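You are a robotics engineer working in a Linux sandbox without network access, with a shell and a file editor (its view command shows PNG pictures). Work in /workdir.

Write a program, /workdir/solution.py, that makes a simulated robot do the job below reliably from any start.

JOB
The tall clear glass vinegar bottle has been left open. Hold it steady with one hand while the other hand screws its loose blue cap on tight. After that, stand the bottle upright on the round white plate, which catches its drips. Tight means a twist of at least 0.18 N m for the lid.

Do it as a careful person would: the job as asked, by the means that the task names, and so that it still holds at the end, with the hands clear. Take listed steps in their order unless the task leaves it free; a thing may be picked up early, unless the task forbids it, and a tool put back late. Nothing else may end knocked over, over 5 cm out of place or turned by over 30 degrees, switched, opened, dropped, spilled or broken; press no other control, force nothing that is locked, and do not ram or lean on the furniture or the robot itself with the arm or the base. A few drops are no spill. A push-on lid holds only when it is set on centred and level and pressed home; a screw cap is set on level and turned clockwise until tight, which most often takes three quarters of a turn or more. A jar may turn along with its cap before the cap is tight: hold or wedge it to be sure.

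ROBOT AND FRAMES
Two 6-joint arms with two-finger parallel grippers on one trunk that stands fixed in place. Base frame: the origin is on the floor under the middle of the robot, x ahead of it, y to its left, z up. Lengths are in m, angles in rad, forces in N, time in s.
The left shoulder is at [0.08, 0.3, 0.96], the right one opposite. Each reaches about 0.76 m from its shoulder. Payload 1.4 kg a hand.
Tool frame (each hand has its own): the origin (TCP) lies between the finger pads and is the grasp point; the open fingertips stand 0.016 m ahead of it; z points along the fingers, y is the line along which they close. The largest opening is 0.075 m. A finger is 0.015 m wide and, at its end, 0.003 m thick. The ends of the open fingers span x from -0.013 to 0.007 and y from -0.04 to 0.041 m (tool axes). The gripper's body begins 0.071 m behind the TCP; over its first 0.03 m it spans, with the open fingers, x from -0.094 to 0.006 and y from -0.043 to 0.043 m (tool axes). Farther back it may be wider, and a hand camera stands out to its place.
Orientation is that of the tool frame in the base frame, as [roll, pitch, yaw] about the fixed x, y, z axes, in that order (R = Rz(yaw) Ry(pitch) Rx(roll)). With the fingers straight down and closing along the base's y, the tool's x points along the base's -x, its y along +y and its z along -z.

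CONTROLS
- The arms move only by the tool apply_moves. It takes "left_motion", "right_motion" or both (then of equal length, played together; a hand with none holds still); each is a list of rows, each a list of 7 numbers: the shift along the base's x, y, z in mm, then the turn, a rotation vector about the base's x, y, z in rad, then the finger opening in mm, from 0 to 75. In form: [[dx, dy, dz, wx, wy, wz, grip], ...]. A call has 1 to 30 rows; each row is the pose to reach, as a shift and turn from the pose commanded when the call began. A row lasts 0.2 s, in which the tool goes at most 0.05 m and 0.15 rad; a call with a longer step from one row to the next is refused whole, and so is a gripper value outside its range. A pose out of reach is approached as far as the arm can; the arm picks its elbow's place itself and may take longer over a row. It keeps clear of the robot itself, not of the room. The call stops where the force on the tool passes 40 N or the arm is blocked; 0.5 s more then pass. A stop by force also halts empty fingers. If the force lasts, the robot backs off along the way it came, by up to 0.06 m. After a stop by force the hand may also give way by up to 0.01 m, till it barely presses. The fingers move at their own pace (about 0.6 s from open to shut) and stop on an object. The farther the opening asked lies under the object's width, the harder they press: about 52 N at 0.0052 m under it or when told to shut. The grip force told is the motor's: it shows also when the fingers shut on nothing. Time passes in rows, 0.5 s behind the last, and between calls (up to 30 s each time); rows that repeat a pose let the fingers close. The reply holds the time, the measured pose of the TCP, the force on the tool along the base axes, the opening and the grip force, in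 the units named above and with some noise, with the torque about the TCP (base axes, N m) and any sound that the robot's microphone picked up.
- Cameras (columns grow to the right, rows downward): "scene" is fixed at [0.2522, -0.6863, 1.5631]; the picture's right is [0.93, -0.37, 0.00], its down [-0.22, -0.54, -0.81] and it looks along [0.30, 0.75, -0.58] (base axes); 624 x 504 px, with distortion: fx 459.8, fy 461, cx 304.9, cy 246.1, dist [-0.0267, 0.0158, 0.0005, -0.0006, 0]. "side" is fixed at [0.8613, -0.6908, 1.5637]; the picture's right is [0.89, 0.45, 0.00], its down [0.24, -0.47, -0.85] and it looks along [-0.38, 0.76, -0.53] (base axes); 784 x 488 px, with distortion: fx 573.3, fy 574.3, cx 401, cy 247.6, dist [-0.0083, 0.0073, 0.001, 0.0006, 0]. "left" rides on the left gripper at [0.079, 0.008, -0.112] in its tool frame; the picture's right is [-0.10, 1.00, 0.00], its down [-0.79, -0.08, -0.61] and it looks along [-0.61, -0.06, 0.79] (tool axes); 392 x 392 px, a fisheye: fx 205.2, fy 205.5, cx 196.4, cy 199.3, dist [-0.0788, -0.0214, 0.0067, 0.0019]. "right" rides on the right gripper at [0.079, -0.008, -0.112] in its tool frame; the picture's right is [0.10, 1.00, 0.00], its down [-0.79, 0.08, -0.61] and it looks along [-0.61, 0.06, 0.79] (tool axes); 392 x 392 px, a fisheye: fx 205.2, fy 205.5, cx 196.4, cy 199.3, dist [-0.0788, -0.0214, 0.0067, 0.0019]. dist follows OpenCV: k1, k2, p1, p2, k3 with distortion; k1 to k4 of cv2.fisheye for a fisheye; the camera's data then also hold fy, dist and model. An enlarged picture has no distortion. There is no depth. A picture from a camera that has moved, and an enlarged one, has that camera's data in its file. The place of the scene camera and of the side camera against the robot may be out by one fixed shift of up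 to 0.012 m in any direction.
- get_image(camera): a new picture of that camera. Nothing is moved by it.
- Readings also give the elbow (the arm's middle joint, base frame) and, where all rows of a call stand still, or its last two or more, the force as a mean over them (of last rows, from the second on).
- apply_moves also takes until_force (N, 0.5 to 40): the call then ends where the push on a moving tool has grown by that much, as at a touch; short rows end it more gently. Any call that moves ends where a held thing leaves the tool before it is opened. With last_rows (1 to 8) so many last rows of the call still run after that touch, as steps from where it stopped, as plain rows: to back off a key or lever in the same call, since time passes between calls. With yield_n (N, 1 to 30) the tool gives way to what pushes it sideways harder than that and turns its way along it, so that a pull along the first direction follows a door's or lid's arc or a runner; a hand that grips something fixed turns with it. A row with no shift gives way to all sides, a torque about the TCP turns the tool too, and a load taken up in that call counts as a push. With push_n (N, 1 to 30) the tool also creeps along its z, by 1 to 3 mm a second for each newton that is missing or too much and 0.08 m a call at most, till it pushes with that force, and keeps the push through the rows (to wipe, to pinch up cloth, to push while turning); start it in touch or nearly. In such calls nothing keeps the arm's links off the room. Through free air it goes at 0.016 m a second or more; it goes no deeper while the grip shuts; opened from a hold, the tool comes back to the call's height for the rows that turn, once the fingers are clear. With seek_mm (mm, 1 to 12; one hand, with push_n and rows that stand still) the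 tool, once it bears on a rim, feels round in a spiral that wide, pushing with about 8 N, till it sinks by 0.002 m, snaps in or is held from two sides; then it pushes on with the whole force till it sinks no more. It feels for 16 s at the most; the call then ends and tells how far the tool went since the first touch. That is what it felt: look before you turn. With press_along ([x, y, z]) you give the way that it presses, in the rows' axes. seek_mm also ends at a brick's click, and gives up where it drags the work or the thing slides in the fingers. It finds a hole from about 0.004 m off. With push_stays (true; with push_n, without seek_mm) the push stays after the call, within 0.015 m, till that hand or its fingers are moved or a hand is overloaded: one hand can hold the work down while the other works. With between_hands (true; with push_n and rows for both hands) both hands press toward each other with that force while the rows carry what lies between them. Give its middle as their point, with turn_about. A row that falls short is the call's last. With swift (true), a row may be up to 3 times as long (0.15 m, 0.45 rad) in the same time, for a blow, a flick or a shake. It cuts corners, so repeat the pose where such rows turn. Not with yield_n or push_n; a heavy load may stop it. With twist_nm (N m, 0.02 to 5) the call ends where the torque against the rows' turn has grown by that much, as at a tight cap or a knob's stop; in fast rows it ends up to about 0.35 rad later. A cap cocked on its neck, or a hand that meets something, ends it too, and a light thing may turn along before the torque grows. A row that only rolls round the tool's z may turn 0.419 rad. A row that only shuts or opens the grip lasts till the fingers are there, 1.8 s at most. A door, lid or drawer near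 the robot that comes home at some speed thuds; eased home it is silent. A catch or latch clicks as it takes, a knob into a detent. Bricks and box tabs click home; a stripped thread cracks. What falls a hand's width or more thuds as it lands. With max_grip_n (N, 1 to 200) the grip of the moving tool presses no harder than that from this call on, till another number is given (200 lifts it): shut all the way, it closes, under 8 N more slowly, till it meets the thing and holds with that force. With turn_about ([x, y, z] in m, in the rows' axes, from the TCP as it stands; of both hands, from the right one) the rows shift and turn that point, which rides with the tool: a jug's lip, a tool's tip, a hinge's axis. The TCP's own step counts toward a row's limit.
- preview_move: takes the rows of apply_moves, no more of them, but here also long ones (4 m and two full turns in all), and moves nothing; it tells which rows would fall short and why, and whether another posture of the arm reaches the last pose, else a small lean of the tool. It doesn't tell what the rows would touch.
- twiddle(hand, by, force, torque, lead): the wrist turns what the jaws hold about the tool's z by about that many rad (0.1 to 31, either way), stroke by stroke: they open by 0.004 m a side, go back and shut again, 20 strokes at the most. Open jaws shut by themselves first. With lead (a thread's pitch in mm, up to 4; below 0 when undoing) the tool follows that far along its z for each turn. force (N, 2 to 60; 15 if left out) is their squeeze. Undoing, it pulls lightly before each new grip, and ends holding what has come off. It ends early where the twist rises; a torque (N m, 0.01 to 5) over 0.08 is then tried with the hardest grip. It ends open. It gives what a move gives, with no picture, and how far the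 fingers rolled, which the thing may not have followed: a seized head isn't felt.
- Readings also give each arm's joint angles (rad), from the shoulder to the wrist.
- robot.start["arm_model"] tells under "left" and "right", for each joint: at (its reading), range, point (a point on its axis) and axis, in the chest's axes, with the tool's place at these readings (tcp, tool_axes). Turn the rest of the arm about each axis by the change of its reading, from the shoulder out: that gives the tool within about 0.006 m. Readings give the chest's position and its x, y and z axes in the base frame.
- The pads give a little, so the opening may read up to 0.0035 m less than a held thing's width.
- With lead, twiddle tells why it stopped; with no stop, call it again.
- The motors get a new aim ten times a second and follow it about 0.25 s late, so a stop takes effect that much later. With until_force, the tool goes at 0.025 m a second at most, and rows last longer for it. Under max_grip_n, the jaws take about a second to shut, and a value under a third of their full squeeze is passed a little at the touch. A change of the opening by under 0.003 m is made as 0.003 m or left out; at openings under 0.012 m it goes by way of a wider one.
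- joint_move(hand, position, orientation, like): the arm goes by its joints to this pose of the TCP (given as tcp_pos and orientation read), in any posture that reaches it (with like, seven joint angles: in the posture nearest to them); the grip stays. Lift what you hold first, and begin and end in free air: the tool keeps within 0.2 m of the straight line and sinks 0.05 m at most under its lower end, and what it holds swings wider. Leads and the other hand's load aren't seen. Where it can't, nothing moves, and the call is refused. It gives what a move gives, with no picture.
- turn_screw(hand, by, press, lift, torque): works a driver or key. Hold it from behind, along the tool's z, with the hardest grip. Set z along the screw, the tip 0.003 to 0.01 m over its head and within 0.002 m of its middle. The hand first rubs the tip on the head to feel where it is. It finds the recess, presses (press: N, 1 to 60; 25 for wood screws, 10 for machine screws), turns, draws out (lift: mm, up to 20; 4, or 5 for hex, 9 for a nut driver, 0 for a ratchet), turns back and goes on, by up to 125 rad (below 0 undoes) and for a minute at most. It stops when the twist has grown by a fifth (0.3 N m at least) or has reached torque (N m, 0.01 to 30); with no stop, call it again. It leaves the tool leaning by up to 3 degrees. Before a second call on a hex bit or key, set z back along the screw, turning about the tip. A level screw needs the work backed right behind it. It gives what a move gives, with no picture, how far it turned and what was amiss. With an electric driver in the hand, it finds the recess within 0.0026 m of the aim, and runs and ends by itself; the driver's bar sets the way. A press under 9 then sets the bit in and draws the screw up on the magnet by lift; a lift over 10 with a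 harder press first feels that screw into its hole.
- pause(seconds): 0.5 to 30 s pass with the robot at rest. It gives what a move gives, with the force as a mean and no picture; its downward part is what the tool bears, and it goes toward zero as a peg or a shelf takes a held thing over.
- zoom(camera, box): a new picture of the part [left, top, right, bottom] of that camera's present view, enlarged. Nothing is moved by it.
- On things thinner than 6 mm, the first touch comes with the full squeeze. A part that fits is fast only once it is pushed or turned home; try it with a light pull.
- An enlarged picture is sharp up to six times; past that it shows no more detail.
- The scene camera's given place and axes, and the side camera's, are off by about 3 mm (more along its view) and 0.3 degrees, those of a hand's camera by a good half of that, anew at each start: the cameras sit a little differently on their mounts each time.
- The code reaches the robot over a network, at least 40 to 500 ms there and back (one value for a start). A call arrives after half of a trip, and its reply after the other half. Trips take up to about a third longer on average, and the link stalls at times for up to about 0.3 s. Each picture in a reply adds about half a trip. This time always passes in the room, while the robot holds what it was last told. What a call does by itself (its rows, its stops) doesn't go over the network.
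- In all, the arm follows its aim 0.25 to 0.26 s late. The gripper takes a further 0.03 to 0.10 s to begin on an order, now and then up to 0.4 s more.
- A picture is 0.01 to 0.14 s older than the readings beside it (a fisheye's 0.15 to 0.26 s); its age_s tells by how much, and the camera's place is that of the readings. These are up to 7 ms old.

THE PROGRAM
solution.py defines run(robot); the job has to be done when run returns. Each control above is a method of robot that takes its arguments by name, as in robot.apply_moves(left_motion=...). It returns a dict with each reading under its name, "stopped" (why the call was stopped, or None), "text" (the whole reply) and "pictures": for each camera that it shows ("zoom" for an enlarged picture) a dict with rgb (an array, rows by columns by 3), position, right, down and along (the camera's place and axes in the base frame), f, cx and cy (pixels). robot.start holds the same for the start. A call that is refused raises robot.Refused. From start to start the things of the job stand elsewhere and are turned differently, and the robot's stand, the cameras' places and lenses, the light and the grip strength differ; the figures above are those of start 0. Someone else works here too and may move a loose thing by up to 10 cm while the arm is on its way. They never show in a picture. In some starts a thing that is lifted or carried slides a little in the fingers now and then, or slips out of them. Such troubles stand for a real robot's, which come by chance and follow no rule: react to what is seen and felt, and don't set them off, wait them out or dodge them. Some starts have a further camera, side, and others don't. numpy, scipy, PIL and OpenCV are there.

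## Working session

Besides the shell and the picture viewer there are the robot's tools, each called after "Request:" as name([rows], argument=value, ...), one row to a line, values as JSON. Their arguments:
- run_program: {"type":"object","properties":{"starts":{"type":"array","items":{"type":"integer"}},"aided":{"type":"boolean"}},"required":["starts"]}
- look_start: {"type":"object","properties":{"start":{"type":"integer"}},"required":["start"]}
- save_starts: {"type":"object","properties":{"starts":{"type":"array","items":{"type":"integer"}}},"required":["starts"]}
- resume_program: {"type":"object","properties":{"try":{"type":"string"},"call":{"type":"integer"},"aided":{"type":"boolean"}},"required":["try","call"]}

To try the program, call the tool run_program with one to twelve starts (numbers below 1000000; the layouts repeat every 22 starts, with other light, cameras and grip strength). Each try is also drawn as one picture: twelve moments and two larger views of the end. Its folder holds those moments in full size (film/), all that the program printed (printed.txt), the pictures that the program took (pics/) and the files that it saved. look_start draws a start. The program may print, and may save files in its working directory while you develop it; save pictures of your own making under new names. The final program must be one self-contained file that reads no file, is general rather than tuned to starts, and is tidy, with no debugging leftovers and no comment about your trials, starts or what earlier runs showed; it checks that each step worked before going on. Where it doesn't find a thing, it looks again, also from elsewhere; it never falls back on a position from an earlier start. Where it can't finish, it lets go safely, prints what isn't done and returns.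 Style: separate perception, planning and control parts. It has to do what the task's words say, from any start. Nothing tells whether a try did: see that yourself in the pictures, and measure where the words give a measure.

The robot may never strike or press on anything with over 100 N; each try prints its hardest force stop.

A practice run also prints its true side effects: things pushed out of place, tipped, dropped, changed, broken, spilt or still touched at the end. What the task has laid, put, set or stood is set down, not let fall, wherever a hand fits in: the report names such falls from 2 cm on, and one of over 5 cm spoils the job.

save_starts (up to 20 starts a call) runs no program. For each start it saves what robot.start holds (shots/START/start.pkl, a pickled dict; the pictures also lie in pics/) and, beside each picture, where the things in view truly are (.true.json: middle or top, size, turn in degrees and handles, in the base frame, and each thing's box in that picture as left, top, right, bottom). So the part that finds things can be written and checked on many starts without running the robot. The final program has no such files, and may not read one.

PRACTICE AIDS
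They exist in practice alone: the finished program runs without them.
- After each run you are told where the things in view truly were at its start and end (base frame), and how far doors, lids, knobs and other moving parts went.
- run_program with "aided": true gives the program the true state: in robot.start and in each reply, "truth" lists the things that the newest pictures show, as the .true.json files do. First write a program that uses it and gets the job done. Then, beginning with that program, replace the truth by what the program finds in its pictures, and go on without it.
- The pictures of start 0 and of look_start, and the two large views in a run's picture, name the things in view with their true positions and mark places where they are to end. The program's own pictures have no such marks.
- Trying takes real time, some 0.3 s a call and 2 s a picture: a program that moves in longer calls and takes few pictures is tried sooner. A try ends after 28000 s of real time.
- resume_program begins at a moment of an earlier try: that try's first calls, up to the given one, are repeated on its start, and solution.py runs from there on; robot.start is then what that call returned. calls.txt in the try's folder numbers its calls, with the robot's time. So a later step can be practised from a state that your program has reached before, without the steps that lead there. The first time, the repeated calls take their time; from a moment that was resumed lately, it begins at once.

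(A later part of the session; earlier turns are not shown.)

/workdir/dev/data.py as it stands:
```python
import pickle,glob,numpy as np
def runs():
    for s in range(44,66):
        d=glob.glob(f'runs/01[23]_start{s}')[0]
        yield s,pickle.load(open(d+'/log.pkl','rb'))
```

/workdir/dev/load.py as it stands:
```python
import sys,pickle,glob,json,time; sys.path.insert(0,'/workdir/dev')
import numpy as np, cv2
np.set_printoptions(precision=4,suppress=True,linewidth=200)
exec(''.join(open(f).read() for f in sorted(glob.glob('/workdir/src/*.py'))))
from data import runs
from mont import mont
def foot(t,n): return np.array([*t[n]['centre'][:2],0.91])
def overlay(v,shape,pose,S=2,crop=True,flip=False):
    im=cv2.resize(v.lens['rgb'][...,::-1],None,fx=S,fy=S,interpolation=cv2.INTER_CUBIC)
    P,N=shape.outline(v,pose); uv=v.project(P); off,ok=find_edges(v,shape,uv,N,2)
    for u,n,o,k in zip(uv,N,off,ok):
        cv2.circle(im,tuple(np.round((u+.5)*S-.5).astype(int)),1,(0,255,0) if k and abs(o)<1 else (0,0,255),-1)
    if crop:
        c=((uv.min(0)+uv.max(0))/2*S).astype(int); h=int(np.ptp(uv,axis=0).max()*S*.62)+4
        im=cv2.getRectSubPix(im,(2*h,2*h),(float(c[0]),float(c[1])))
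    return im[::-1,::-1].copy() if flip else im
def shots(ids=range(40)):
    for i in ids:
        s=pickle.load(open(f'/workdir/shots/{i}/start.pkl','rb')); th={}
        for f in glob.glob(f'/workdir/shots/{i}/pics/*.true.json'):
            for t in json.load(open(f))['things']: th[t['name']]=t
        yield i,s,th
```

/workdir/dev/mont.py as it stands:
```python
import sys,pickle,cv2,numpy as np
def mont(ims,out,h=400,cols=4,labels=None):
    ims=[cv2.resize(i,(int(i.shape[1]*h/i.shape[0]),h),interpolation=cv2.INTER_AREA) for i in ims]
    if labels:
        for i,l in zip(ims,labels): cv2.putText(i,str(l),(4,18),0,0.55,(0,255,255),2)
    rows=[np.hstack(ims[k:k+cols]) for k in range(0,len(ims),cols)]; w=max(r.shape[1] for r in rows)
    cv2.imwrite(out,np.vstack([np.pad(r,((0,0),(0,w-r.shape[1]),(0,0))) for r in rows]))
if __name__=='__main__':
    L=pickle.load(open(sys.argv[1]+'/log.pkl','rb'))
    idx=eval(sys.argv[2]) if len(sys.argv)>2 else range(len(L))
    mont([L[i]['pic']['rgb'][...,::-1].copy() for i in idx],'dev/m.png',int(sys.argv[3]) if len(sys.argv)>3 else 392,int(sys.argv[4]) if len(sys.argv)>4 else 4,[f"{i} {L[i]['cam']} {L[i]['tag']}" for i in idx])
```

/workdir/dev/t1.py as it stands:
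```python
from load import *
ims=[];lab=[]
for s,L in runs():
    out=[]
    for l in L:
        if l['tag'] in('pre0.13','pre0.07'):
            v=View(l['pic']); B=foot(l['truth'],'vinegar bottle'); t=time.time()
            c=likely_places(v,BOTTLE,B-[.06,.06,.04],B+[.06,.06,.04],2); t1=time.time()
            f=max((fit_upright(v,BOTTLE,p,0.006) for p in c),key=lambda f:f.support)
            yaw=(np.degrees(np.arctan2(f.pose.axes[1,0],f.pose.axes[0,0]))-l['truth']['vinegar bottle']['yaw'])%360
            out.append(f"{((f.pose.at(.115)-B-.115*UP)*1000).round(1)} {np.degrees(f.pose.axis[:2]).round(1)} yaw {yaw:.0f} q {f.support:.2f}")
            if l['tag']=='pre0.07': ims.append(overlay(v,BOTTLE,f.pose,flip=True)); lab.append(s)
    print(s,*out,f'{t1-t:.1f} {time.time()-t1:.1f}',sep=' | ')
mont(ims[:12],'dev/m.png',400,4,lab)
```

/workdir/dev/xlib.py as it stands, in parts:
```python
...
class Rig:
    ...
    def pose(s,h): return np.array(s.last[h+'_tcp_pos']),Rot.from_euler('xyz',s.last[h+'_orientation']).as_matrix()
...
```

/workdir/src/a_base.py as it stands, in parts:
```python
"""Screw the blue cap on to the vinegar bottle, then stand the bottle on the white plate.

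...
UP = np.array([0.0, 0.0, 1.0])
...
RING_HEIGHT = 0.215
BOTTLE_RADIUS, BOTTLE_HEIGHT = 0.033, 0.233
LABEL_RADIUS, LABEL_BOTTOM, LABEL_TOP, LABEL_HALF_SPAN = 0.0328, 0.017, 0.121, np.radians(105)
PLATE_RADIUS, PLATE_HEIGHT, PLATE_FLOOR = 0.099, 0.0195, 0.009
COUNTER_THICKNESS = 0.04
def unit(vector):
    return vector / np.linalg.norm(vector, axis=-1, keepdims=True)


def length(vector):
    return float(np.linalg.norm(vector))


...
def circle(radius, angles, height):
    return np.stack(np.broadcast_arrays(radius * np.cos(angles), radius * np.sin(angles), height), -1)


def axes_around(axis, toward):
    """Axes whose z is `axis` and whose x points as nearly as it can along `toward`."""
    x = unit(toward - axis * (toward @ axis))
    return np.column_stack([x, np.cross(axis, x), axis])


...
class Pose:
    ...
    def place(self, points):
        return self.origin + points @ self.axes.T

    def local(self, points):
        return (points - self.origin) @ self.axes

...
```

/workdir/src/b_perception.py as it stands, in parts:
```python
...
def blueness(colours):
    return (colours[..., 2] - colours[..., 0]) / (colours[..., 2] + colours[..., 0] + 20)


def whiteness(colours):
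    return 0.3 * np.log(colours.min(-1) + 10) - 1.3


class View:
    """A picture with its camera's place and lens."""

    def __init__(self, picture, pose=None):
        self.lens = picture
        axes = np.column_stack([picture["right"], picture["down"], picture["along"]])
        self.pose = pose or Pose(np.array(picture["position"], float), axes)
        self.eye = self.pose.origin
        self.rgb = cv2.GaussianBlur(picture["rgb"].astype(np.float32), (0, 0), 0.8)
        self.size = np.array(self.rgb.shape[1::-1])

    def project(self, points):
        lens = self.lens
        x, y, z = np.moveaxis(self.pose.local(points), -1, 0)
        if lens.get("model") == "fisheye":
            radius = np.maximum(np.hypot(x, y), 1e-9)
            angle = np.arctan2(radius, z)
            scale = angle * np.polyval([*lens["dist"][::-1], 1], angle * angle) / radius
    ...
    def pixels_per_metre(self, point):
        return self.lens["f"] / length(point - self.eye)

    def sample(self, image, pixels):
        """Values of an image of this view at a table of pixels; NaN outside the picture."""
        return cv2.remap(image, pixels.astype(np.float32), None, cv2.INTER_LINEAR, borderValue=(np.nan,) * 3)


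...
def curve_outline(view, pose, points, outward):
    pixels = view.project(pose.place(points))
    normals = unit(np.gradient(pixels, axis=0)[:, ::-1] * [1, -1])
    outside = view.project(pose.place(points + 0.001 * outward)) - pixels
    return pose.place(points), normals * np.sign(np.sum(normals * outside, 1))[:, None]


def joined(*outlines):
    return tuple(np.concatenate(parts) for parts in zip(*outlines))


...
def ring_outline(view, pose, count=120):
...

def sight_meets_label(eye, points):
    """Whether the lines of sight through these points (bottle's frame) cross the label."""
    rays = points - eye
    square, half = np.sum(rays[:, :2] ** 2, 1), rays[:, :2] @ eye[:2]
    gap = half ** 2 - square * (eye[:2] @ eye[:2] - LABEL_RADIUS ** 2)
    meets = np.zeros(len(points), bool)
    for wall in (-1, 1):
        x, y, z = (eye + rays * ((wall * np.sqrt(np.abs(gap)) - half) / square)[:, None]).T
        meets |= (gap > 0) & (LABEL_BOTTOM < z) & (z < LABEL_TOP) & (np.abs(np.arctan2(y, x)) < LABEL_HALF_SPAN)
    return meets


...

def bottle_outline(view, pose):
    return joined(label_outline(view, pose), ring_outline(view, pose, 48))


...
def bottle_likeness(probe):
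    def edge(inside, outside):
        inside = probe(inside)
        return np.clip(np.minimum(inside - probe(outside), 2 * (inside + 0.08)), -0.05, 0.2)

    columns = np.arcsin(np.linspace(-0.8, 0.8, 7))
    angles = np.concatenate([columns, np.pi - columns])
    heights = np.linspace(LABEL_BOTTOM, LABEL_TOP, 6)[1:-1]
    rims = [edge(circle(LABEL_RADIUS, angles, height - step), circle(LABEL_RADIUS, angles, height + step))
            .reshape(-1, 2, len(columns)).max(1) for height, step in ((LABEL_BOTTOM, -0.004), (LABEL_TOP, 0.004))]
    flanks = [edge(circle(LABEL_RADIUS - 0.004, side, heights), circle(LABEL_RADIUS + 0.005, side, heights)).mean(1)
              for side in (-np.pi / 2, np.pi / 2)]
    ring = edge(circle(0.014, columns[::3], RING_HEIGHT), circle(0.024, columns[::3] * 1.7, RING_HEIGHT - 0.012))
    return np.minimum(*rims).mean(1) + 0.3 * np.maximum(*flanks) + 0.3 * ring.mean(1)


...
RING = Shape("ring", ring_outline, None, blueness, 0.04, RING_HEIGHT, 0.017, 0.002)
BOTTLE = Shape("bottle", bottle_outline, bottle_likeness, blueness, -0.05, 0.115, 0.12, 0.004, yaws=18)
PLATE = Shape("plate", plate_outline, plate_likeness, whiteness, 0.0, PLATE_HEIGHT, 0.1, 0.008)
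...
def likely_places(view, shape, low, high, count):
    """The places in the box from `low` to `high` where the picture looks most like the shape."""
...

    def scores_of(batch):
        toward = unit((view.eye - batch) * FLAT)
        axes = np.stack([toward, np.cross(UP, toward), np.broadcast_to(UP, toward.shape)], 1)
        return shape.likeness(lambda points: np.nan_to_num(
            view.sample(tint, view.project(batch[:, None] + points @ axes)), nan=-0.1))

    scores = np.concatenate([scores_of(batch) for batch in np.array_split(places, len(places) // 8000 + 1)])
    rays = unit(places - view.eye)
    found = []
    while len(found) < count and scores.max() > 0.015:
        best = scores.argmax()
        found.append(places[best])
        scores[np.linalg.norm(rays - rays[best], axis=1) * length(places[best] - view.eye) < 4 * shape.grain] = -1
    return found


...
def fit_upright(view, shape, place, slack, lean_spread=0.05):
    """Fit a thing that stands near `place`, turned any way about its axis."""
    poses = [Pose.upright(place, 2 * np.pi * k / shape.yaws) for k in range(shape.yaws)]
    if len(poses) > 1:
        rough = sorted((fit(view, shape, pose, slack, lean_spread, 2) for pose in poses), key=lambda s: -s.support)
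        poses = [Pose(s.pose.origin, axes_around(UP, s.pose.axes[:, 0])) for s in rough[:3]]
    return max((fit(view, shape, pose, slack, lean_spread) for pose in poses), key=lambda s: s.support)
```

View /workdir/dev/m.png

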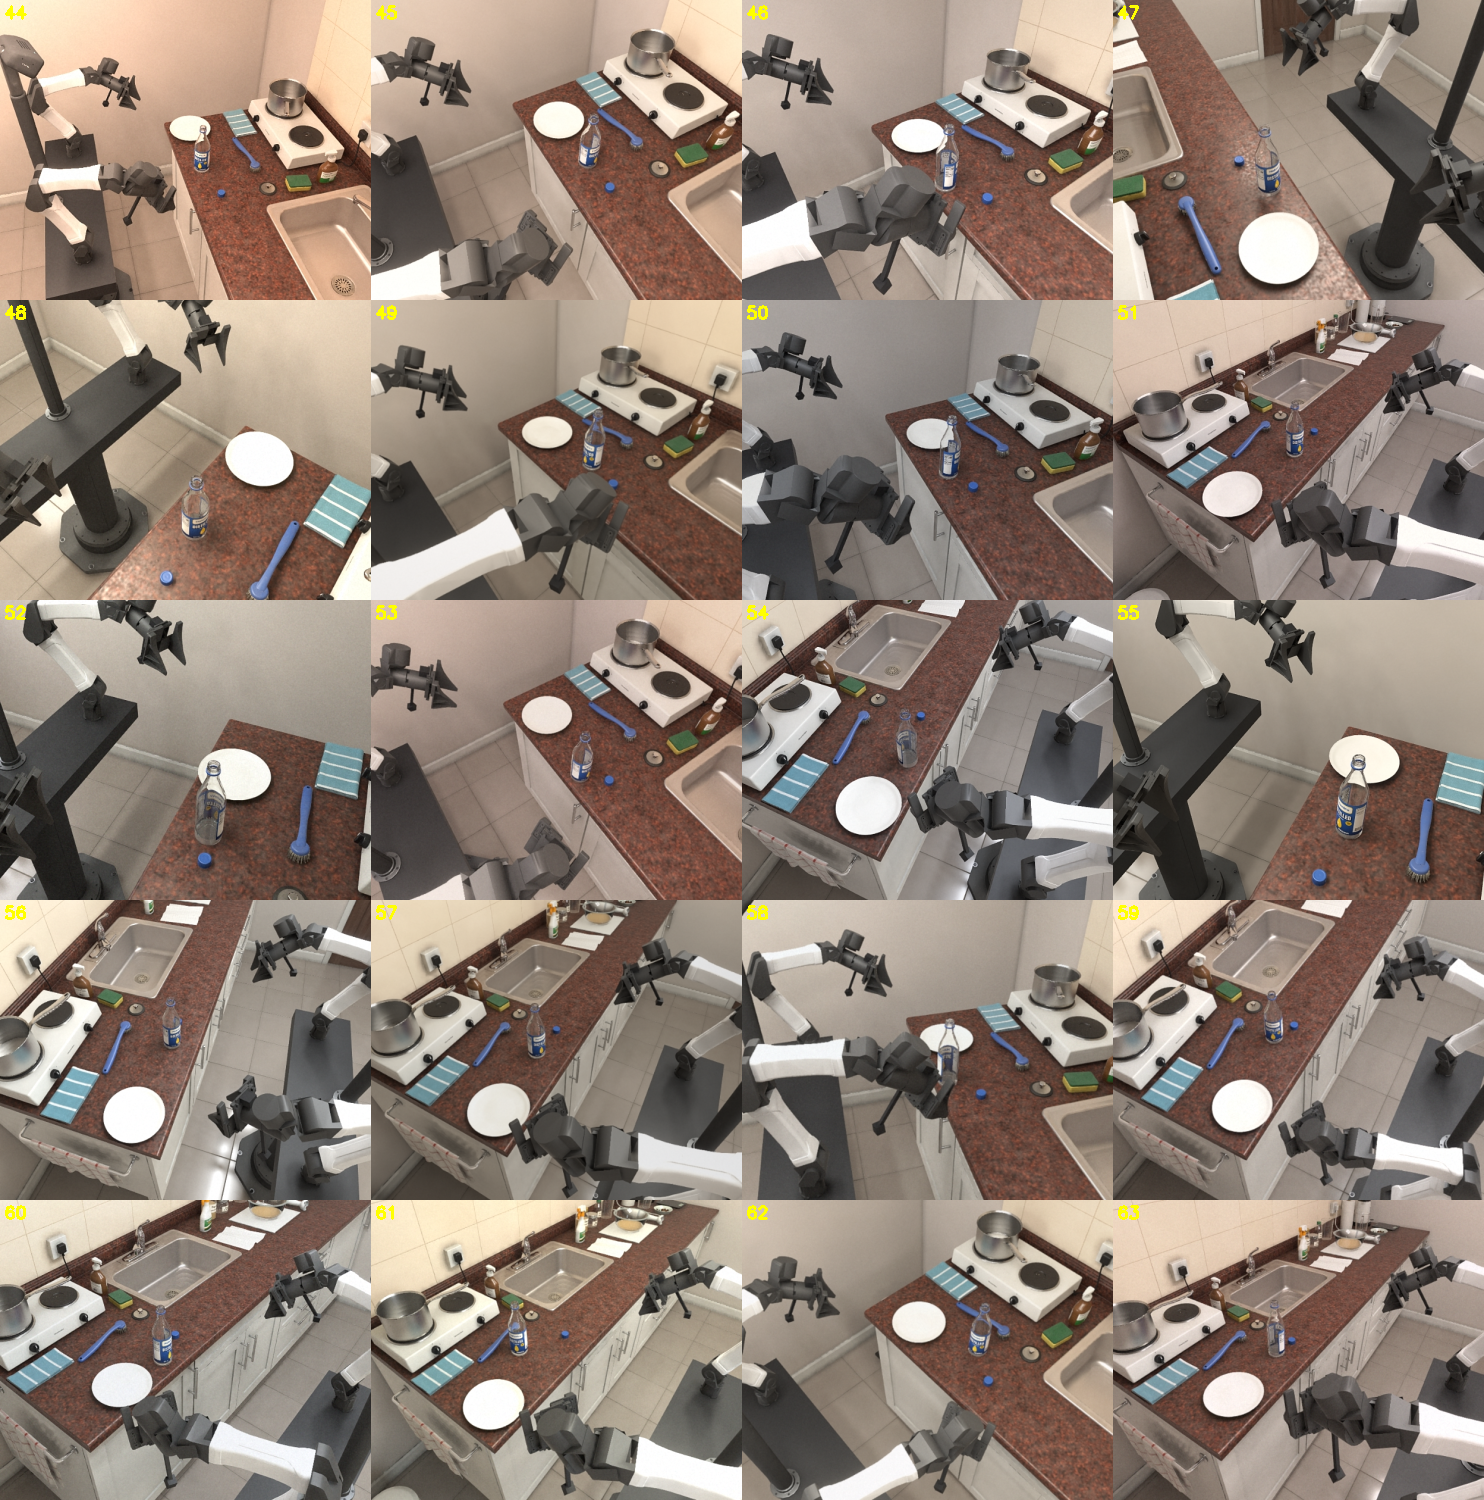

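```bash
cd /workdir; cat > dev/t0.py <<'E'
from load import *
for s,L in runs():
    if s not in(45,46,50,53,54,48): continue
    l=[l for l in L if l['tag']=='pre0.07'][0]; im=View(l['pic']).rgb[::-1,::-1]
    c={45:(200,),46:(195,),50:(195,),53:(185,),54:(180,),48:(215,)}[s][0]
    print(s,' '.join(f"{r}:{blueness(im[r,c]):.2f}" for r in range(190,360,8)))
    print('   ',im[195,c].round(),im[245,c].round(),im[285,c].round(),im[335,c].round())
    a=l['pic']['rgb'].reshape(-1,3).astype(float); m=(a.max(1)<245)&(a.min(1)>90); print('   grey',blueness(np.median(a[m],0)).round(3), 'dark',np.median(im[20:50,160:220].reshape(-1,3),0))
E
python3 dev/t0.py
```

```text
45 190:-0.06 198:-0.07 206:-0.05 214:0.01 222:-0.01 230:-0.01 238:0.03 246:0.00 254:0.02 262:-0.10 270:0.01 278:-0.01 286:-0.03 294:-0.07 302:-0.16 310:-0.16 318:-0.14 326:-0.19 334:-0.22 342:-0.23 350:-0.23 358:-0.26
    [235. 224. 206.] [89. 84. 90.] [86. 80. 82.] [101.  73.  62.]
   grey -0.097 dark [33.9637 29.2721 26.2097]
46 190:-0.08 198:-0.08 206:-0.08 214:-0.09 222:-0.11 230:-0.10 238:-0.09 246:-0.09 254:-0.03 262:-0.10 270:0.02 278:-0.05 286:-0.01 294:0.03 302:-0.09 310:-0.15 318:-0.13 326:-0.09 334:-0.14 342:-0.13 350:-0.12 358:-0.25
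    [208. 194. 176.] [113. 106. 103.] [106. 102. 101.] [158. 135. 116.]
   grey -0.089 dark [38.9599 35.8565 31.7611]
48 190:-0.08 198:-0.13 206:-0.09 214:-0.10 222:-0.09 230:0.02 238:-0.06 246:-0.03 254:-0.01 262:0.01 270:0.02 278:0.02 286:0.01 294:-0.01 302:-0.02 310:-0.07 318:-0.11 326:-0.13 334:-0.11 342:-0.11 350:-0.20 358:-0.21
    [187. 174. 155.] [132. 127. 121.] [98. 95. 98.] [197. 179. 155.]
   grey -0.071 dark [38.7592 36.1838 32.7096]
50 190:-0.04 198:-0.03 206:-0.03 214:-0.05 222:-0.07 230:-0.07 238:-0.07 246:-0.02 254:-0.05 262:0.02 270:-0.04 278:0.01 286:-0.00 294:0.04 302:0.06 310:0.07 318:0.06 326:0.06 334:-0.05 342:-0.09 350:-0.08 358:-0.06
    [159. 152. 149.] [167. 159. 151.] [96. 94. 95.] [139. 131. 123.]
   grey -0.038 dark [25.5921 24.0765 23.0797]
53 190:-0.04 198:-0.04 206:-0.04 214:-0.04 222:-0.05 230:-0.05 238:-0.05 246:-0.03 254:0.07 262:0.03 270:0.09 278:0.08 286:0.07 294:0.08 302:0.06 310:0.05 318:0.01 326:0.02 334:-0.07 342:-0.09 350:-0.10 358:-0.08
    [240. 230. 221.] [246. 239. 224.] [ 97.  97. 113.] [216. 201. 186.]
   grey -0.053 dark [39.8672 37.3652 36.0217]
54 190:-0.05 198:-0.05 206:-0.06 214:-0.06 222:-0.06 230:-0.07 238:0.08 246:-0.04 254:-0.04 262:0.12 270:-0.02 278:-0.01 286:-0.23 294:-0.26 302:0.11 310:0.07 318:0.01 326:-0.08 334:-0.11 342:-0.08 350:-0.14 358:-0.19
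    [236. 224. 214.] [151. 143. 137.] [120. 104.  84.] [137. 119. 109.]
   grey -0.05 dark [32.5118 29.8982 28.4283]
```

```bash
cd /workdir; python3 - <<'E'
import re
p='src/b_perception.py'; s=open(p).read()
s=s.replace('''def whiteness(colours):''','''def inkiness(colours):
    """Blue and dark: holds also for the label's pale back, as it shows through the glass."""
    return blueness(colours) - 0.1 * np.log(np.maximum(colours.mean(-1) / 100, 1))


def whiteness(colours):''')
s=s.replace('''class View:
    """A picture with its camera's place and lens."""

    def __init__(self, picture, pose=None):
        self.lens = picture
        axes = np.column_stack([picture["right"], picture["down"], picture["along"]])
        self.pose = pose or Pose(np.array(picture["position"], float), axes)
        self.eye = self.pose.origin
        self.rgb = cv2.GaussianBlur(picture["rgb"].astype(np.float32), (0, 0), 0.8)
''','''def white_balance(picture):
    """Channel gains that make the room's light surfaces grey."""
    colours = picture["rgb"].reshape(-1, 3)
    light = colours[(colours.min(1) > 90) & (colours.max(1) < 245)]
    grey = np.median(light, 0) if len(light) > 500 else np.ones(3)
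    return (grey.max() / grey).astype(np.float32)


class View:
    """A picture with its camera's place and lens."""

    def __init__(self, picture, gains):
        self.lens = picture
        self.eye = np.array(picture["position"], float)
        self.pose = Pose(self.eye, np.column_stack([picture["right"], picture["down"], picture["along"]]))
        self.rgb = cv2.GaussianBlur(np.minimum(picture["rgb"] * gains, 255), (0, 0), 0.8)
''')
s=s.replace("2 * (inside + 0.08))","2 * inside)")
s=s.replace("bottle_likeness, blueness, -0.05,","bottle_likeness, inkiness, 0.0,")
open(p,'w').write(s)
E
cat >> dev/load.py <<'E'
def gains(L,cam): return white_balance([l for l in L if l['cam']==cam][0]['pic'])
E
sed -i "s/v=View(l\['pic'\])/v=View(l['pic'],gains(L,l['cam']))/" dev/t1.py; python3 dev/t1.py
```

```text
44 | [-3.3 -3.  10.8] [ 0.7 -1.1] yaw 260 q 0.79 | [-3.1 -2.6  9.9] [ 0.3 -0.9] yaw 252 q 0.72 | 0.0 0.3Traceback (most recent call last):
  File "/workdir/dev/t1.py", line 9, in <module>
    f=max((fit_upright(v,BOTTLE,p,0.006) for p in c),key=lambda f:f.support)
ValueError: max() iterable argument is empty
```

```bash
cd /workdir; cat > dev/t0.py <<'E'
from load import *
ims=[]
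for s,L in runs():
    if s not in(45,46,50): continue
    for tag in('pre0.13','pre0.07'):
        l=[l for l in L if l['tag']==tag][0]; g=gains(L,'left'); v=View(l['pic'],g); print(g)
        ims.append(cv2.applyColorMap(np.clip(128+inkiness(v.rgb)*700,0,255).astype(np.uint8),cv2.COLORMAP_JET)[::-1,::-1][90:380,100:300].copy())
mont(ims,'dev/m.png',400,6)
E
python3 dev/t0.py
```

```text
[1.     1.1024 1.2119]
[1.     1.1024 1.2119]
[1.     1.0809 1.1835]
[1.     1.0809 1.1835]
[1.     1.0534 1.0781]
[1.     1.0534 1.0781]
```

View /workdir/dev/m.png

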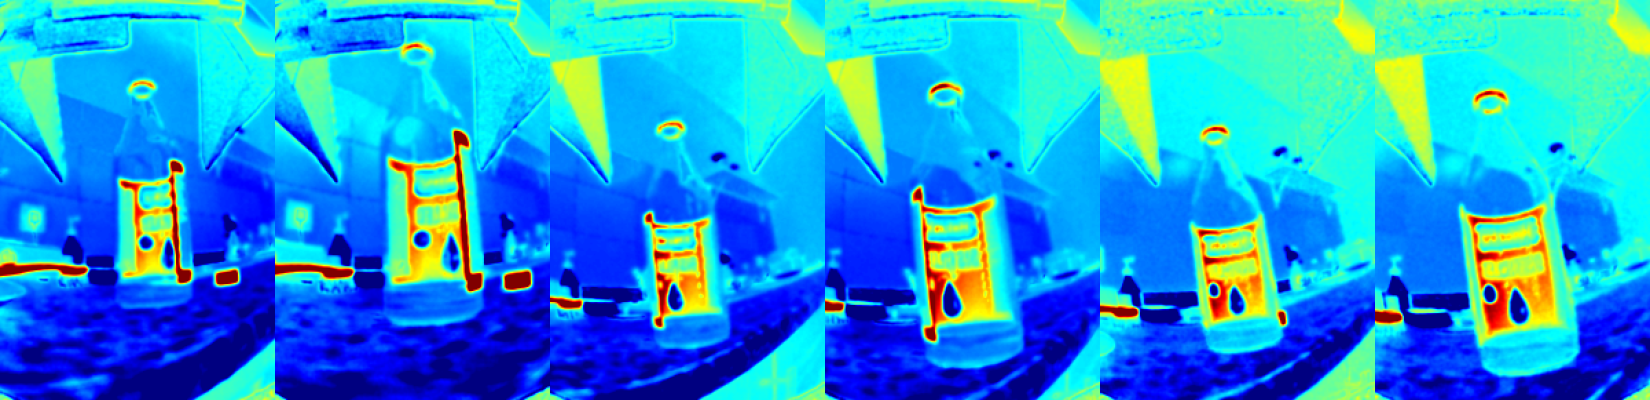

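```bash
cd /workdir; cat > dev/t0.py <<'E'
from load import *
import load
for s,L in runs():
    if s not in(44,45,46,50): continue
    for tag in('pre0.13','pre0.07'):
        l=[l for l in L if l['tag']==tag][0]; g=gains(L,'left'); v=View(l['pic'],g); B=foot(l['truth'],'vinegar bottle')
        best=[]
        def lk(probe):
            r=bottle_likeness(probe); best.append((len(r),r.max().round(3))); return r
        import dataclasses
        c=likely_places(v,dataclasses.replace(BOTTLE,likeness=lk),B-[.06,.06,.04],B+[.06,.06,.04],2)
        f=fit_upright(v,BOTTLE,B+[0,0,.005],0.015)
        print(s,tag,best,[x-B for x in c],f.pose.origin-B,f.support)
E
python3 dev/t0.py
```

```text
44 pre0.13 [(5744, np.float32(0.178))] [array([ 0.0014, -0.0056,  0.0142]), array([-0.0119, -0.0206,  0.0142])] [-0.0045 -0.0009  0.0108] 0.7478991596638656
44 pre0.07 [(7775, np.float32(0.166))] [array([ 0.0004, -0.0048,  0.013 ]), array([-0.0132,  0.013 ,  0.0029])] [-0.0038 -0.0007  0.0099] 0.7876106194690266
45 pre0.13 [(5735, np.float32(0.004))] [] [ 0.082  -0.1014  0.0455] 0.425531914893617
45 pre0.07 [(7741, np.float32(0.022))] [array([-0.0397, -0.0064,  0.0383])] [ 0.0356 -0.0544  0.0477] 0.5869565217391305
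46 pre0.13 [(5802, np.float32(0.088))] [array([ 0.0091, -0.0165,  0.0148]), array([0.0127, 0.0043, 0.0138])] [ 0.0015 -0.0169  0.0111] 0.746031746031746
46 pre0.07 [(7757, np.float32(0.115))] [array([ 0.0059, -0.0132,  0.0145]), array([ 0.0522, -0.0583,  0.0332])] [ 0.0029 -0.0079  0.0115] 0.6126760563380281
50 pre0.13 [(5734, np.float32(0.106))] [array([ 0.0154, -0.0083,  0.0076]), array([ 0.0324, -0.0531,  0.0023])] [ 0.0057 -0.0098  0.0044] 0.8709677419354839
50 pre0.07 [(7760, np.float32(0.097))] [array([ 0.0117, -0.0049,  0.006 ]), array([ 0.0169, -0.033 ,  0.0114])] [ 0.0002 -0.0085  0.0046] 0.7984496124031008
```

```bash
cd /workdir; sed -i 's/B-\[.06,.06,.04\],B+\[.06,.06,.04\]/B-[.12,.12,.07],B+[.12,.12,.07]/' dev/t1.py; python3 dev/t1.py
```

```text
44 | [-3.2 -3.1 10.8] [ 0.6 -1.1] yaw 252 q 0.75 | [-3.1 -2.6  9.9] [ 0.3 -0.9] yaw 260 q 0.79 | 0.3 0.3
45 | [  59.2 -101.5   57.9] [-4.5 -0.7] yaw 353 q 0.61 | [ 38.6 -82.8  47.8] [-3.8 -1.3] yaw 344 q 0.61 | 0.3 0.3
46 | [  3.2 -11.6  10.8] [0.9 2.6] yaw 265 q 0.73 | [ 4.5 -6.7 11.1] [-0.   0.7] yaw 280 q 0.66 | 0.2 0.3
47 | [-5.3  0.6 14.7] [-0.3 -0.6] yaw 259 q 0.82 | [  83.8 -108.    -5.3] [-1.6  0.8] yaw 97 q 0.62 | 0.3 0.3
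48 | [ 4.7 -6.9 27.6] [0.1 4.1] yaw 179 q 0.64 | [ 69.3 -90.1  24. ] [ 4.3 -0. ] yaw 335 q 0.59 | 0.3 0.3
49 | [ 3.8 -2.9 -6.4] [ 2.9 -1.2] yaw 257 q 0.83 | [  96.8 -100.7  -48. ] [-2.4  3.1] yaw 196 q 0.65 | 0.2 0.3
50 | [ 8.6 -5.7  4.3] [1.5 2. ] yaw 272 q 0.86 | [ 4.3 -5.1  4.5] [2.1 1.6] yaw 272 q 0.80 | 0.3 0.3
51 | [-1.4 -2.9 12.3] [ 1.1 -0.6] yaw 271 q 0.80 | [  67.1 -110.8  -19.8] [-1.8 -0.8] yaw 269 q 0.62 | 0.3 0.3
52 | [ 13.3  -0.8 -41.1] [ 3.9 -7.7] yaw 280 q 0.84 | [ 17.6   2.7 -34.4] [ 3.7 -7.5] yaw 279 q 0.82 | 0.2 0.3
53 | [ 21.5 -12.7  10.1] [-1.7 -2.1] yaw 215 q 0.67 | [ 9.7 -8.6  4.6] [-0.1 -1.3] yaw 346 q 0.65 | 0.3 0.3
54 | [ 9.1 -9.5 16.6] [-1.2  1. ] yaw 295 q 0.78 | [ 6.8 -7.  16.3] [-0.9  1.2] yaw 290 q 0.79 | 0.3 0.3
55 | [ 0.1 -4.  10.2] [-1.6 -2.5] yaw 257 q 0.80 | [-0.5 -4.2  9.1] [-1.6 -2.5] yaw 258 q 0.76 | 0.3 0.3
56 | [ 72.8 -52.3 -28.5] [1.4 1.8] yaw 239 q 0.62 | [105.5 -98.4 -54.8] [-0.6  3. ] yaw 219 q 0.63 | 0.3 0.3
57 | [ 5.6 -1.6 -6.6] [ 2.2 -2.5] yaw 275 q 0.84 | [  88.8 -114.1  -45.5] [-4.2  1.5] yaw 275 q 0.63 | 0.3 0.3
58 | [ 6.6 -0.6  1.5] [ 1.8 -1.7] yaw 268 q 0.85 | [  98.  -115.8  -31. ] [-0.4  0.5] yaw 327 q 0.64 | 0.3 0.3
59 | [-2.4 -1.4 11.1] [2.4 0.7] yaw 229 q 0.84 | [-4.2 -1.8 11.6] [2.6 0.9] yaw 295 q 0.84 | 0.3 0.3
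60 | [-4.6 -2.5 14.7] [-0.2 -0.7] yaw 250 q 0.76 | [  86.2 -115.8  -16.1] [-2.4  1.4] yaw 188 q 0.62 | 0.3 0.3
61 | [ 81.5 -43.4 -29.8] [1.2 0. ] yaw 333 q 0.60 | [ 32.6 -14.4 -16.2] [-0.4  1.5] yaw 254 q 0.64 | 0.3 0.3
62 | [-3.2 -3.4  9.9] [ 1.5 -0.1] yaw 234 q 0.75 | [  94.6 -115.1  -24.3] [0.1 0.6] yaw 270 q 0.57 | 0.3 0.3
63 | [  5.6  -4.6 -11.7] [ 4.9 -0.1] yaw 220 q 0.76 | [ 6.2 -3.6 -9.4] [ 4.7 -0.3] yaw 222 q 0.71 | 0.3 0.3
64 | [ 65.  -63.1 -39.2] [ 0.5 -2.4] yaw 199 q 0.57 | [111.  -96.3 -64. ] [-2.6  0.1] yaw 201 q 0.67 | 0.3 0.3
65 | [-9.7 -5.  20.7] [-0.5 -0.2] yaw 227 q 0.78 | [  76.1 -120.7   14.4] [-0.3 -1.5] yaw 100 q 0.62 | 0.3 0.3
```

```bash
cd /workdir; cat > dev/t0.py <<'E'
from load import *
ims=[];lab=[]
for s,L in runs():
    if s not in(44,47,49,51,52,55,57,58,59,62,50,54): continue
    l=[l for l in L if l['tag']=='pre0.13'][0]; g=gains(L,'left'); v=View(l['pic'],g); B=foot(l['truth'],'vinegar bottle')
    c=likely_places(v,BOTTLE,B-[.04,.04,.06],B+[.04,.04,.06],3)
    f=max((fit_upright(v,BOTTLE,p,0.006) for p in c),key=lambda f:f.support)
    y=np.radians(l['truth']['vinegar bottle']['yaw']+270); P=Pose(f.pose.origin,axes_around(f.pose.axis,circle(1,y,0)))
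    a,z=np.meshgrid(np.radians(np.arange(-180,180,.75)),np.arange(.14,0,-.001))
    im=v.sample(v.lens['rgb'].astype(np.float32),v.project(P.place(circle(.0328,a,z)))).astype(np.uint8)[...,::-1].copy()
    e=P.local(v.eye); b=np.degrees(np.arctan2(e[1],e[0])); cv2.circle(im,(int((b+180)/.75),135),4,(0,0,255),-1)
    for k in range(-150,151,30): im[128:,int((k+180)/.75)]=(0,255,0)
    im[[19,123],::6]=(0,255,255)
    ims.append(im); lab.append(s)
mont(ims,'dev/m.png',140,3,lab)
E
python3 dev/t0.py
```

```text
(no output)
```

View /workdir/dev/m.png

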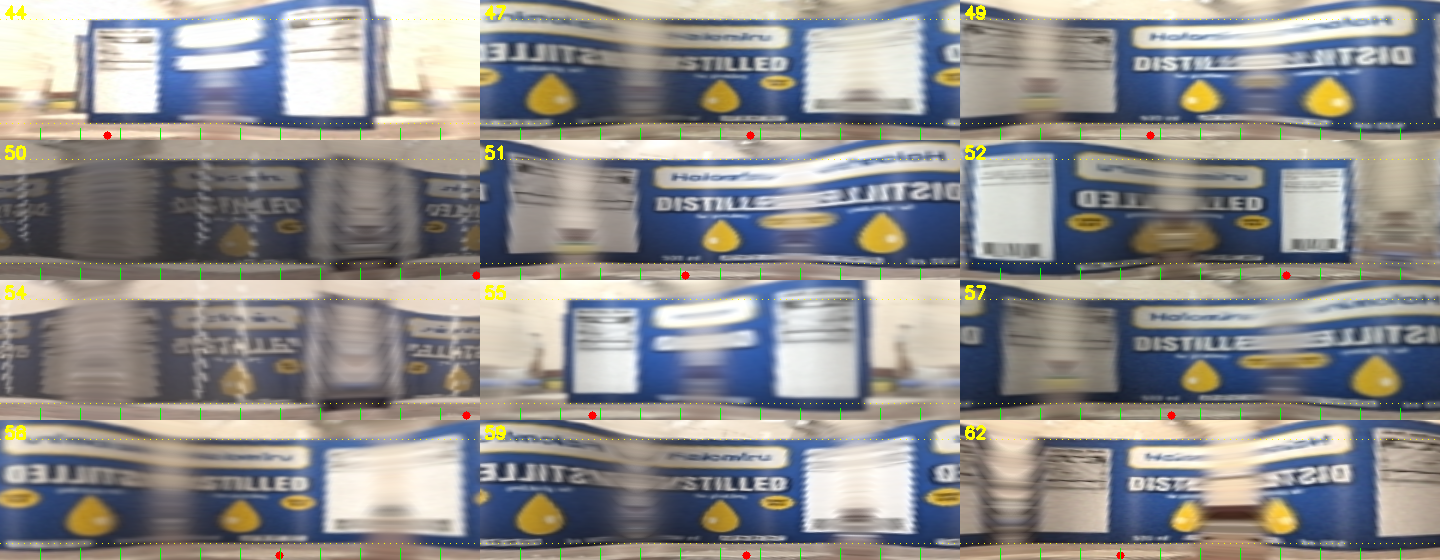

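```bash
cd /workdir; python3 - <<'E'
p='src/a_base.py'; s=open(p).read()
s=s.replace("0.0328, 0.017, 0.121, np.radians(105)\n","0.0328, 0.017, 0.121, np.radians(115)\nPANEL_FROM, PANEL_TO = np.radians(61), np.radians(109)  # white panels on both sides of the label's middle\n")
open(p,'w').write(s)
p='src/b_perception.py'; s=open(p).read()
a=s.index('def sight_meets_label'); b=s.index('def bottle_outline')
s=s[:a]+'''def behind_label(eye, points):
    """Whether the label on the near wall hides these points of the far wall (bottle's frame)."""
    rays = points - eye
    to_other_wall = -2 * np.sum(points[:, :2] * rays[:, :2], 1) / np.sum(rays[:, :2] ** 2, 1)
    x, y, z = (points + rays * to_other_wall[:, None]).T
    return ((to_other_wall < -1e-3) & (LABEL_BOTTOM - 0.002 < z) & (z < LABEL_TOP + 0.002)
            & (np.abs(np.arctan2(y, x)) < LABEL_HALF_SPAN + 0.05))


def label_outline(view, pose):
    """The edges of the label's blue, also those seen from behind through the glass."""
    eye = pose.local(view.eye)
    bearing = np.arctan2(eye[1], eye[0])
    graze = np.arccos(min(LABEL_RADIUS / length(eye[:2]), 0.99))
    angles = np.linspace(-LABEL_HALF_SPAN, LABEL_HALF_SPAN, 48)[1:-1]
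    heights = np.linspace(LABEL_BOTTOM + 0.012, LABEL_TOP - 0.012, 16)

    def face_on(angle):
        return np.abs(np.arccos(np.cos(angle - bearing)) - graze) > 0.35

    curves = [(circle(LABEL_RADIUS, angles, LABEL_BOTTOM), -UP, face_on(angles)),
              (circle(LABEL_RADIUS, angles, LABEL_TOP), UP, face_on(angles))]
    for side in (-1, 1):
        for angle in (side * PANEL_FROM, side * LABEL_HALF_SPAN):
            curves.append((circle(LABEL_RADIUS, angle, heights), circle(side, angle + np.pi / 2, 0), face_on(angle)))
        flank = bearing + side * graze
        curves.append((circle(LABEL_RADIUS, flank, heights), circle(1, flank, 0), np.cos(flank) > np.cos(PANEL_FROM)))
    outlines = []
    for points, outward, shown in curves:
        keep = shown & ~behind_label(eye, points)
        outlines.append([part[keep] for part in curve_outline(view, pose, points, outward)])
    return joined(*outlines)


'''+s[b:]
s=s.replace('''    flanks = [edge(circle(LABEL_RADIUS - 0.004, side, heights), circle(LABEL_RADIUS + 0.005, side, heights)).mean(1)
              for side in (-np.pi / 2, np.pi / 2)]
    ring = edge(circle(0.014, columns[::3], RING_HEIGHT), circle(0.024, columns[::3] * 1.7, RING_HEIGHT - 0.012))
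    return np.minimum(*rims).mean(1) + 0.3 * np.maximum(*flanks) + 0.3 * ring.mean(1)
''','''    beside = probe(np.concatenate([circle(LABEL_RADIUS + 0.008, side * np.pi / 2, heights) for side in (-1, 1)]))
    shoulder = probe(circle(0.02, columns[::2], LABEL_TOP + 0.02))
    ring = probe(np.concatenate([circle(0.015, columns[1::2] * 2, RING_HEIGHT + k * 0.003) for k in (-1, 0, 1)]))
    return (np.minimum(*rims).mean(1) + 0.4 * np.clip(ring.max(1), 0, 0.15)
            - np.clip(beside, 0, 0.2).mean(1) - np.clip(shoulder, 0, 0.2).mean(1))
''')
s=s.replace('''    rays = unit(places - view.eye)
    found = []''','''    rays = unit(places + shape.middle * UP - view.eye)
    found = []''')
s=s.replace('''        scores[np.linalg.norm(rays - rays[best], axis=1) * length(places[best] - view.eye) < 4 * shape.grain] = -1
''','''        scores[np.linalg.norm(rays - rays[best], axis=1) * length(places[best] - view.eye) < 3 * shape.grain] = -1
''')
s=s.replace("ring_outline(view, pose, 48))","ring_outline(view, pose, 56))")
open(p,'w').write(s)
E
sed -i 's/\[.12,.12,.07\],2)/[.12,.12,.07],3)/; s/p,0.006)/p,0.008)/' dev/t1.py; python3 dev/t1.py
```

```text
44 | [-3.2 -3.8 10.9] [ 0.6 -0.9] yaw 268 q 0.82 | [-3.1 -3.4 10. ] [ 0.2 -0.9] yaw 269 q 0.82 | 0.3 0.5
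45 | [-13.2 -14.3  51. ] [-6.3  1.1] yaw 270 q 0.78 | [-15.2 -11.7  44.3] [-5.3  0.6] yaw 271 q 0.77 | 0.3 0.5
46 | [ 6.  -8.9 10.9] [-0.3  1.3] yaw 269 q 0.78 | [ 3.9 -7.  11.3] [0.4 0.6] yaw 269 q 0.73 | 0.3 0.5
47 | [-5.   0.7 14.8] [-0.4 -0.7] yaw 274 q 0.87 | [-5.8 -0.4 13.8] [-0.6 -0.3] yaw 274 q 0.83 | 0.3 0.4
48 | [ 6.  -6.6 26.9] [-1.   4.4] yaw 275 q 0.72 | [ 1.4 -7.9 25.2] [-0.   4.4] yaw 271 q 0.69 | 0.3 0.5
49 | [ 3.8 -2.9 -6.4] [ 2.9 -1.2] yaw 268 q 0.84 | [ 3.  -2.  -7.4] [ 3.4 -1.3] yaw 268 q 0.83 | 0.2 0.5
50 | [ 8.5 -6.7  3.9] [1.2 2.8] yaw 270 q 0.78 | [ 2.4 -8.   4.6] [3.  3.2] yaw 282 q 0.69 | 0.3 0.5
51 | [-1.3 -2.9 12.3] [ 1.  -0.6] yaw 269 q 0.84 | [-0.9 -3.2 11.5] [ 1.3 -0.4] yaw 269 q 0.82 | 0.3 0.5
52 | [ 12.9  -0.7 -41.2] [ 4.1 -7.7] yaw 268 q 0.85 | [ 17.5   2.7 -34.4] [ 3.7 -7.6] yaw 269 q 0.84 | 0.3 0.5
53 | [ 12.  -10.2   4.6] [-0.3 -1.2] yaw 271 q 0.80 | [ 9.3 -8.9  4.6] [-0.  -1.2] yaw 272 q 0.84 | 0.3 0.5
54 | [  7.6 -11.2  16.4] [-0.6  2.1] yaw 276 q 0.72 | [ 6.3 -7.6 16.3] [-0.6  1.5] yaw 272 q 0.70 | 0.3 0.5
55 | [-0.1 -3.8 10.1] [-1.5 -2.6] yaw 268 q 0.84 | [-0.6 -4.1  9. ] [-1.4 -2.6] yaw 269 q 0.80 | 0.3 0.5
56 | [ 10.6  -3.2 -12.3] [ 4.5 -0.7] yaw 267 q 0.88 | [  9.5  -1.7 -10.5] [ 5.  -0.6] yaw 268 q 0.81 | 0.3 0.5
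57 | [ 5.4 -1.8 -6.7] [ 2.4 -2.4] yaw 266 q 0.86 | [ 6.  -1.6 -5. ] [ 2.2 -2.3] yaw 268 q 0.83 | 0.3 0.5
58 | [ 6.5 -0.6  1.4] [ 1.7 -1.7] yaw 273 q 0.86 | [ 5.3 -1.9  2.6] [ 1.6 -1.4] yaw 273 q 0.80 | 0.3 0.5
59 | [-2.2 -1.3 11.2] [2.3 0.6] yaw 274 q 0.87 | [-3.6 -1.7 11.6] [2.4 0.8] yaw 275 q 0.83 | 0.3 0.5
60 | [-4.6 -2.5 14.7] [-0.2 -0.7] yaw 269 q 0.81 | [-6.  -2.8 11.3] [ 0.2 -0.5] yaw 269 q 0.78 | 0.3 0.5
61 | [ 12.4  -1.5 -12. ] [ 3.9 -1.2] yaw 274 q 0.81 | [10.8 -4.  -9.4] [ 3.9 -1.2] yaw 274 q 0.83 | 0.3 0.5
62 | [-3.3 -3.5  9.9] [ 1.6 -0.1] yaw 196 q 0.76 | [-2.1 -0.1  6.5] [ 2.2 -0.1] yaw 213 q 0.78 | 0.3 0.5
63 | [  5.5  -4.8 -11.7] [ 4.8 -0. ] yaw 267 q 0.81 | [ 6.3 -4.1 -9.2] [4.6 0. ] yaw 268 q 0.76 | 0.3 0.5
64 | [ 12.   -0.3 -19.4] [ 2.8 -4.4] yaw 268 q 0.84 | [ 12.6   0.  -16.1] [ 2.9 -4.3] yaw 237 q 0.80 | 0.4 0.5
65 | [-9.4 -5.4 21. ] [-0.5 -0. ] yaw 270 q 0.79 | [-9.8 -4.2 20. ] [-0.4  0. ] yaw 270 q 0.82 | 0.3 0.6
```

```bash
cd /workdir; cat > dev/t2.py <<'E'
from load import *
LOW,HIGH=np.array([.42,-.38,.86]),np.array([.86,.42,.96])
ims=[];lab=[]
for i,s,th in shots():
    for cam in('scene','side'):
        p=s['pictures'][cam]; v=View(p,white_balance(p)); out=[]; t=time.time()
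        for shape,n,cnt in((BOTTLE,'vinegar bottle',4),(CAP,'lid',4),(PLATE,'side plate',2)):
            T=foot(th,n); lo,hi=LOW.copy(),HIGH.copy()
            if shape is CAP: lo[2],hi[2]=.895,.925
            c=likely_places(v,shape,lo,hi,cnt)
            d=[length(np.cross(unit(T+shape.middle*UP-v.eye),x-T)) for x in c]
            k=[j for j,x in enumerate(d) if x<0.022]
            o=f"{shape.name} rank {k[0] if k else 'X'}"
            if shape is not CAP:
                fs=[fit_upright(v,shape,x,0.01,0.01) for x in c]; f=max(fs,key=lambda f:f.support)
                o+=f" {((f.pose.origin-T)*1000).round()} q {f.support:.2f} false {max([g.support for g in fs if length(g.pose.origin-T)>.05],default=0):.2f}"
            out.append(o)
        if 'X' in ''.join(out) or 'rank 2' in ''.join(out) or 'rank 3' in ''.join(out) or i<6: print(i,cam,round(v.pixels_per_metre(T)),*out,f'{time.time()-t:.1f}',sep=' | ')
E
python3 dev/t2.py
```

```text
0 | scene | 379 | bottle rank 0 [ 13.  36. -25.] q 0.74 false 0.48 | cap rank 0 | plate rank 0 [-15. -27.  16.] q 0.53 false 0.20 | 1.1
0 | side | 487 | bottle rank 0 [-12.  17. -12.] q 0.65 false 0.22 | cap rank 0 | plate rank 0 [ -5. -13.   8.] q 0.47 false 0.32 | 1.0
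1 | scene | 439 | bottle rank 0 [ 7.  9. -6.] q 0.80 false 0.22 | cap rank 0 | plate rank 0 [-12. -31.  27.] q 0.93 false 0.00 | 1.0
1 | side | 443 | bottle rank 0 [15. -3. -5.] q 0.69 false 0.51 | cap rank 0 | plate rank 0 [4. 7. 8.] q 0.74 false 0.23 | 1.0
2 | scene | 448 | bottle rank 0 [ 14.  23. -18.] q 0.73 false 0.40 | cap rank 0 | plate rank 0 [-3. -3. 10.] q 0.81 false 0.23 | 1.1
2 | side | 680 | bottle rank 0 [-0.  5. -2.] q 0.82 false 0.37 | cap rank 0 | plate rank 0 [ 6. 10.  5.] q 0.53 false 0.19 | 1.1
3 | scene | 594 | bottle rank 0 [ -4. -12. -17.] q 0.88 false 0.00 | cap rank 0 | plate rank 0 [-6.  4.  4.] q 1.00 false 0.14 | 1.2
3 | side | 492 | bottle rank 0 [ 11. -18. -17.] q 0.81 false 0.78 | cap rank 0 | plate rank 0 [-11.   7.   9.] q 0.63 false 0.26 | 1.3
4 | scene | 484 | bottle rank 0 [11.  8.  1.] q 0.74 false 0.17 | cap rank 0 | plate rank 0 [ 7. 14. 10.] q 0.75 false 0.21 | 1.2
4 | side | 609 | bottle rank 0 [-5. 11. -8.] q 0.92 false 0.45 | cap rank 0 | plate rank 0 [5. 1. 6.] q 0.57 false 0.23 | 1.0
5 | scene | 383 | bottle rank 0 [ 39.  -2. -24.] q 0.66 false 0.42 | cap rank 0 | plate rank 0 [ 2. -3.  6.] q 1.00 false 0.00 | 1.0
5 | side | 438 | bottle rank 0 [ 25.  16. -32.] q 0.63 false 0.37 | cap rank 0 | plate rank 0 [ 1. -9. 14.] q 1.00 false 0.00 | 1.2
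7 | side | 638 | bottle rank 0 [-5. -3. -6.] q 0.68 false 0.47 | cap rank 0 | plate rank X [-232.  101.   53.] q 0.21 false 0.21 | 1.1
10 | scene | 495 | bottle rank 3 [-16.  -7.  -6.] q 0.75 false 0.30 | cap rank 0 | plate rank 0 [-21.  -2.   4.] q 0.70 false 0.00 | 1.0
26 | scene | 420 | bottle rank 0 [ 3. -4.  5.] q 0.71 false 0.42 | cap rank X | plate rank 0 [ -3. -13.  12.] q 0.76 false 0.17 | 1.2
27 | scene | 447 | bottle rank 0 [ 34.  32. -27.] q 0.62 false 0.62 | cap rank X | plate rank 0 [ -0. -11.   9.] q 1.00 false 0.25 | 1.2
29 | side | 492 | bottle rank 2 [9. 4. 8.] q 0.78 false 0.26 | cap rank 0 | plate rank 0 [11.  6. 18.] q 0.31 false 0.00 | 1.0
30 | side | 442 | bottle rank X [-15. -20. 108.] q 0.37 false 0.37 | cap rank 0 | plate rank 0 [ -5. -11.  13.] q 1.00 false 0.21 | 1.2
```

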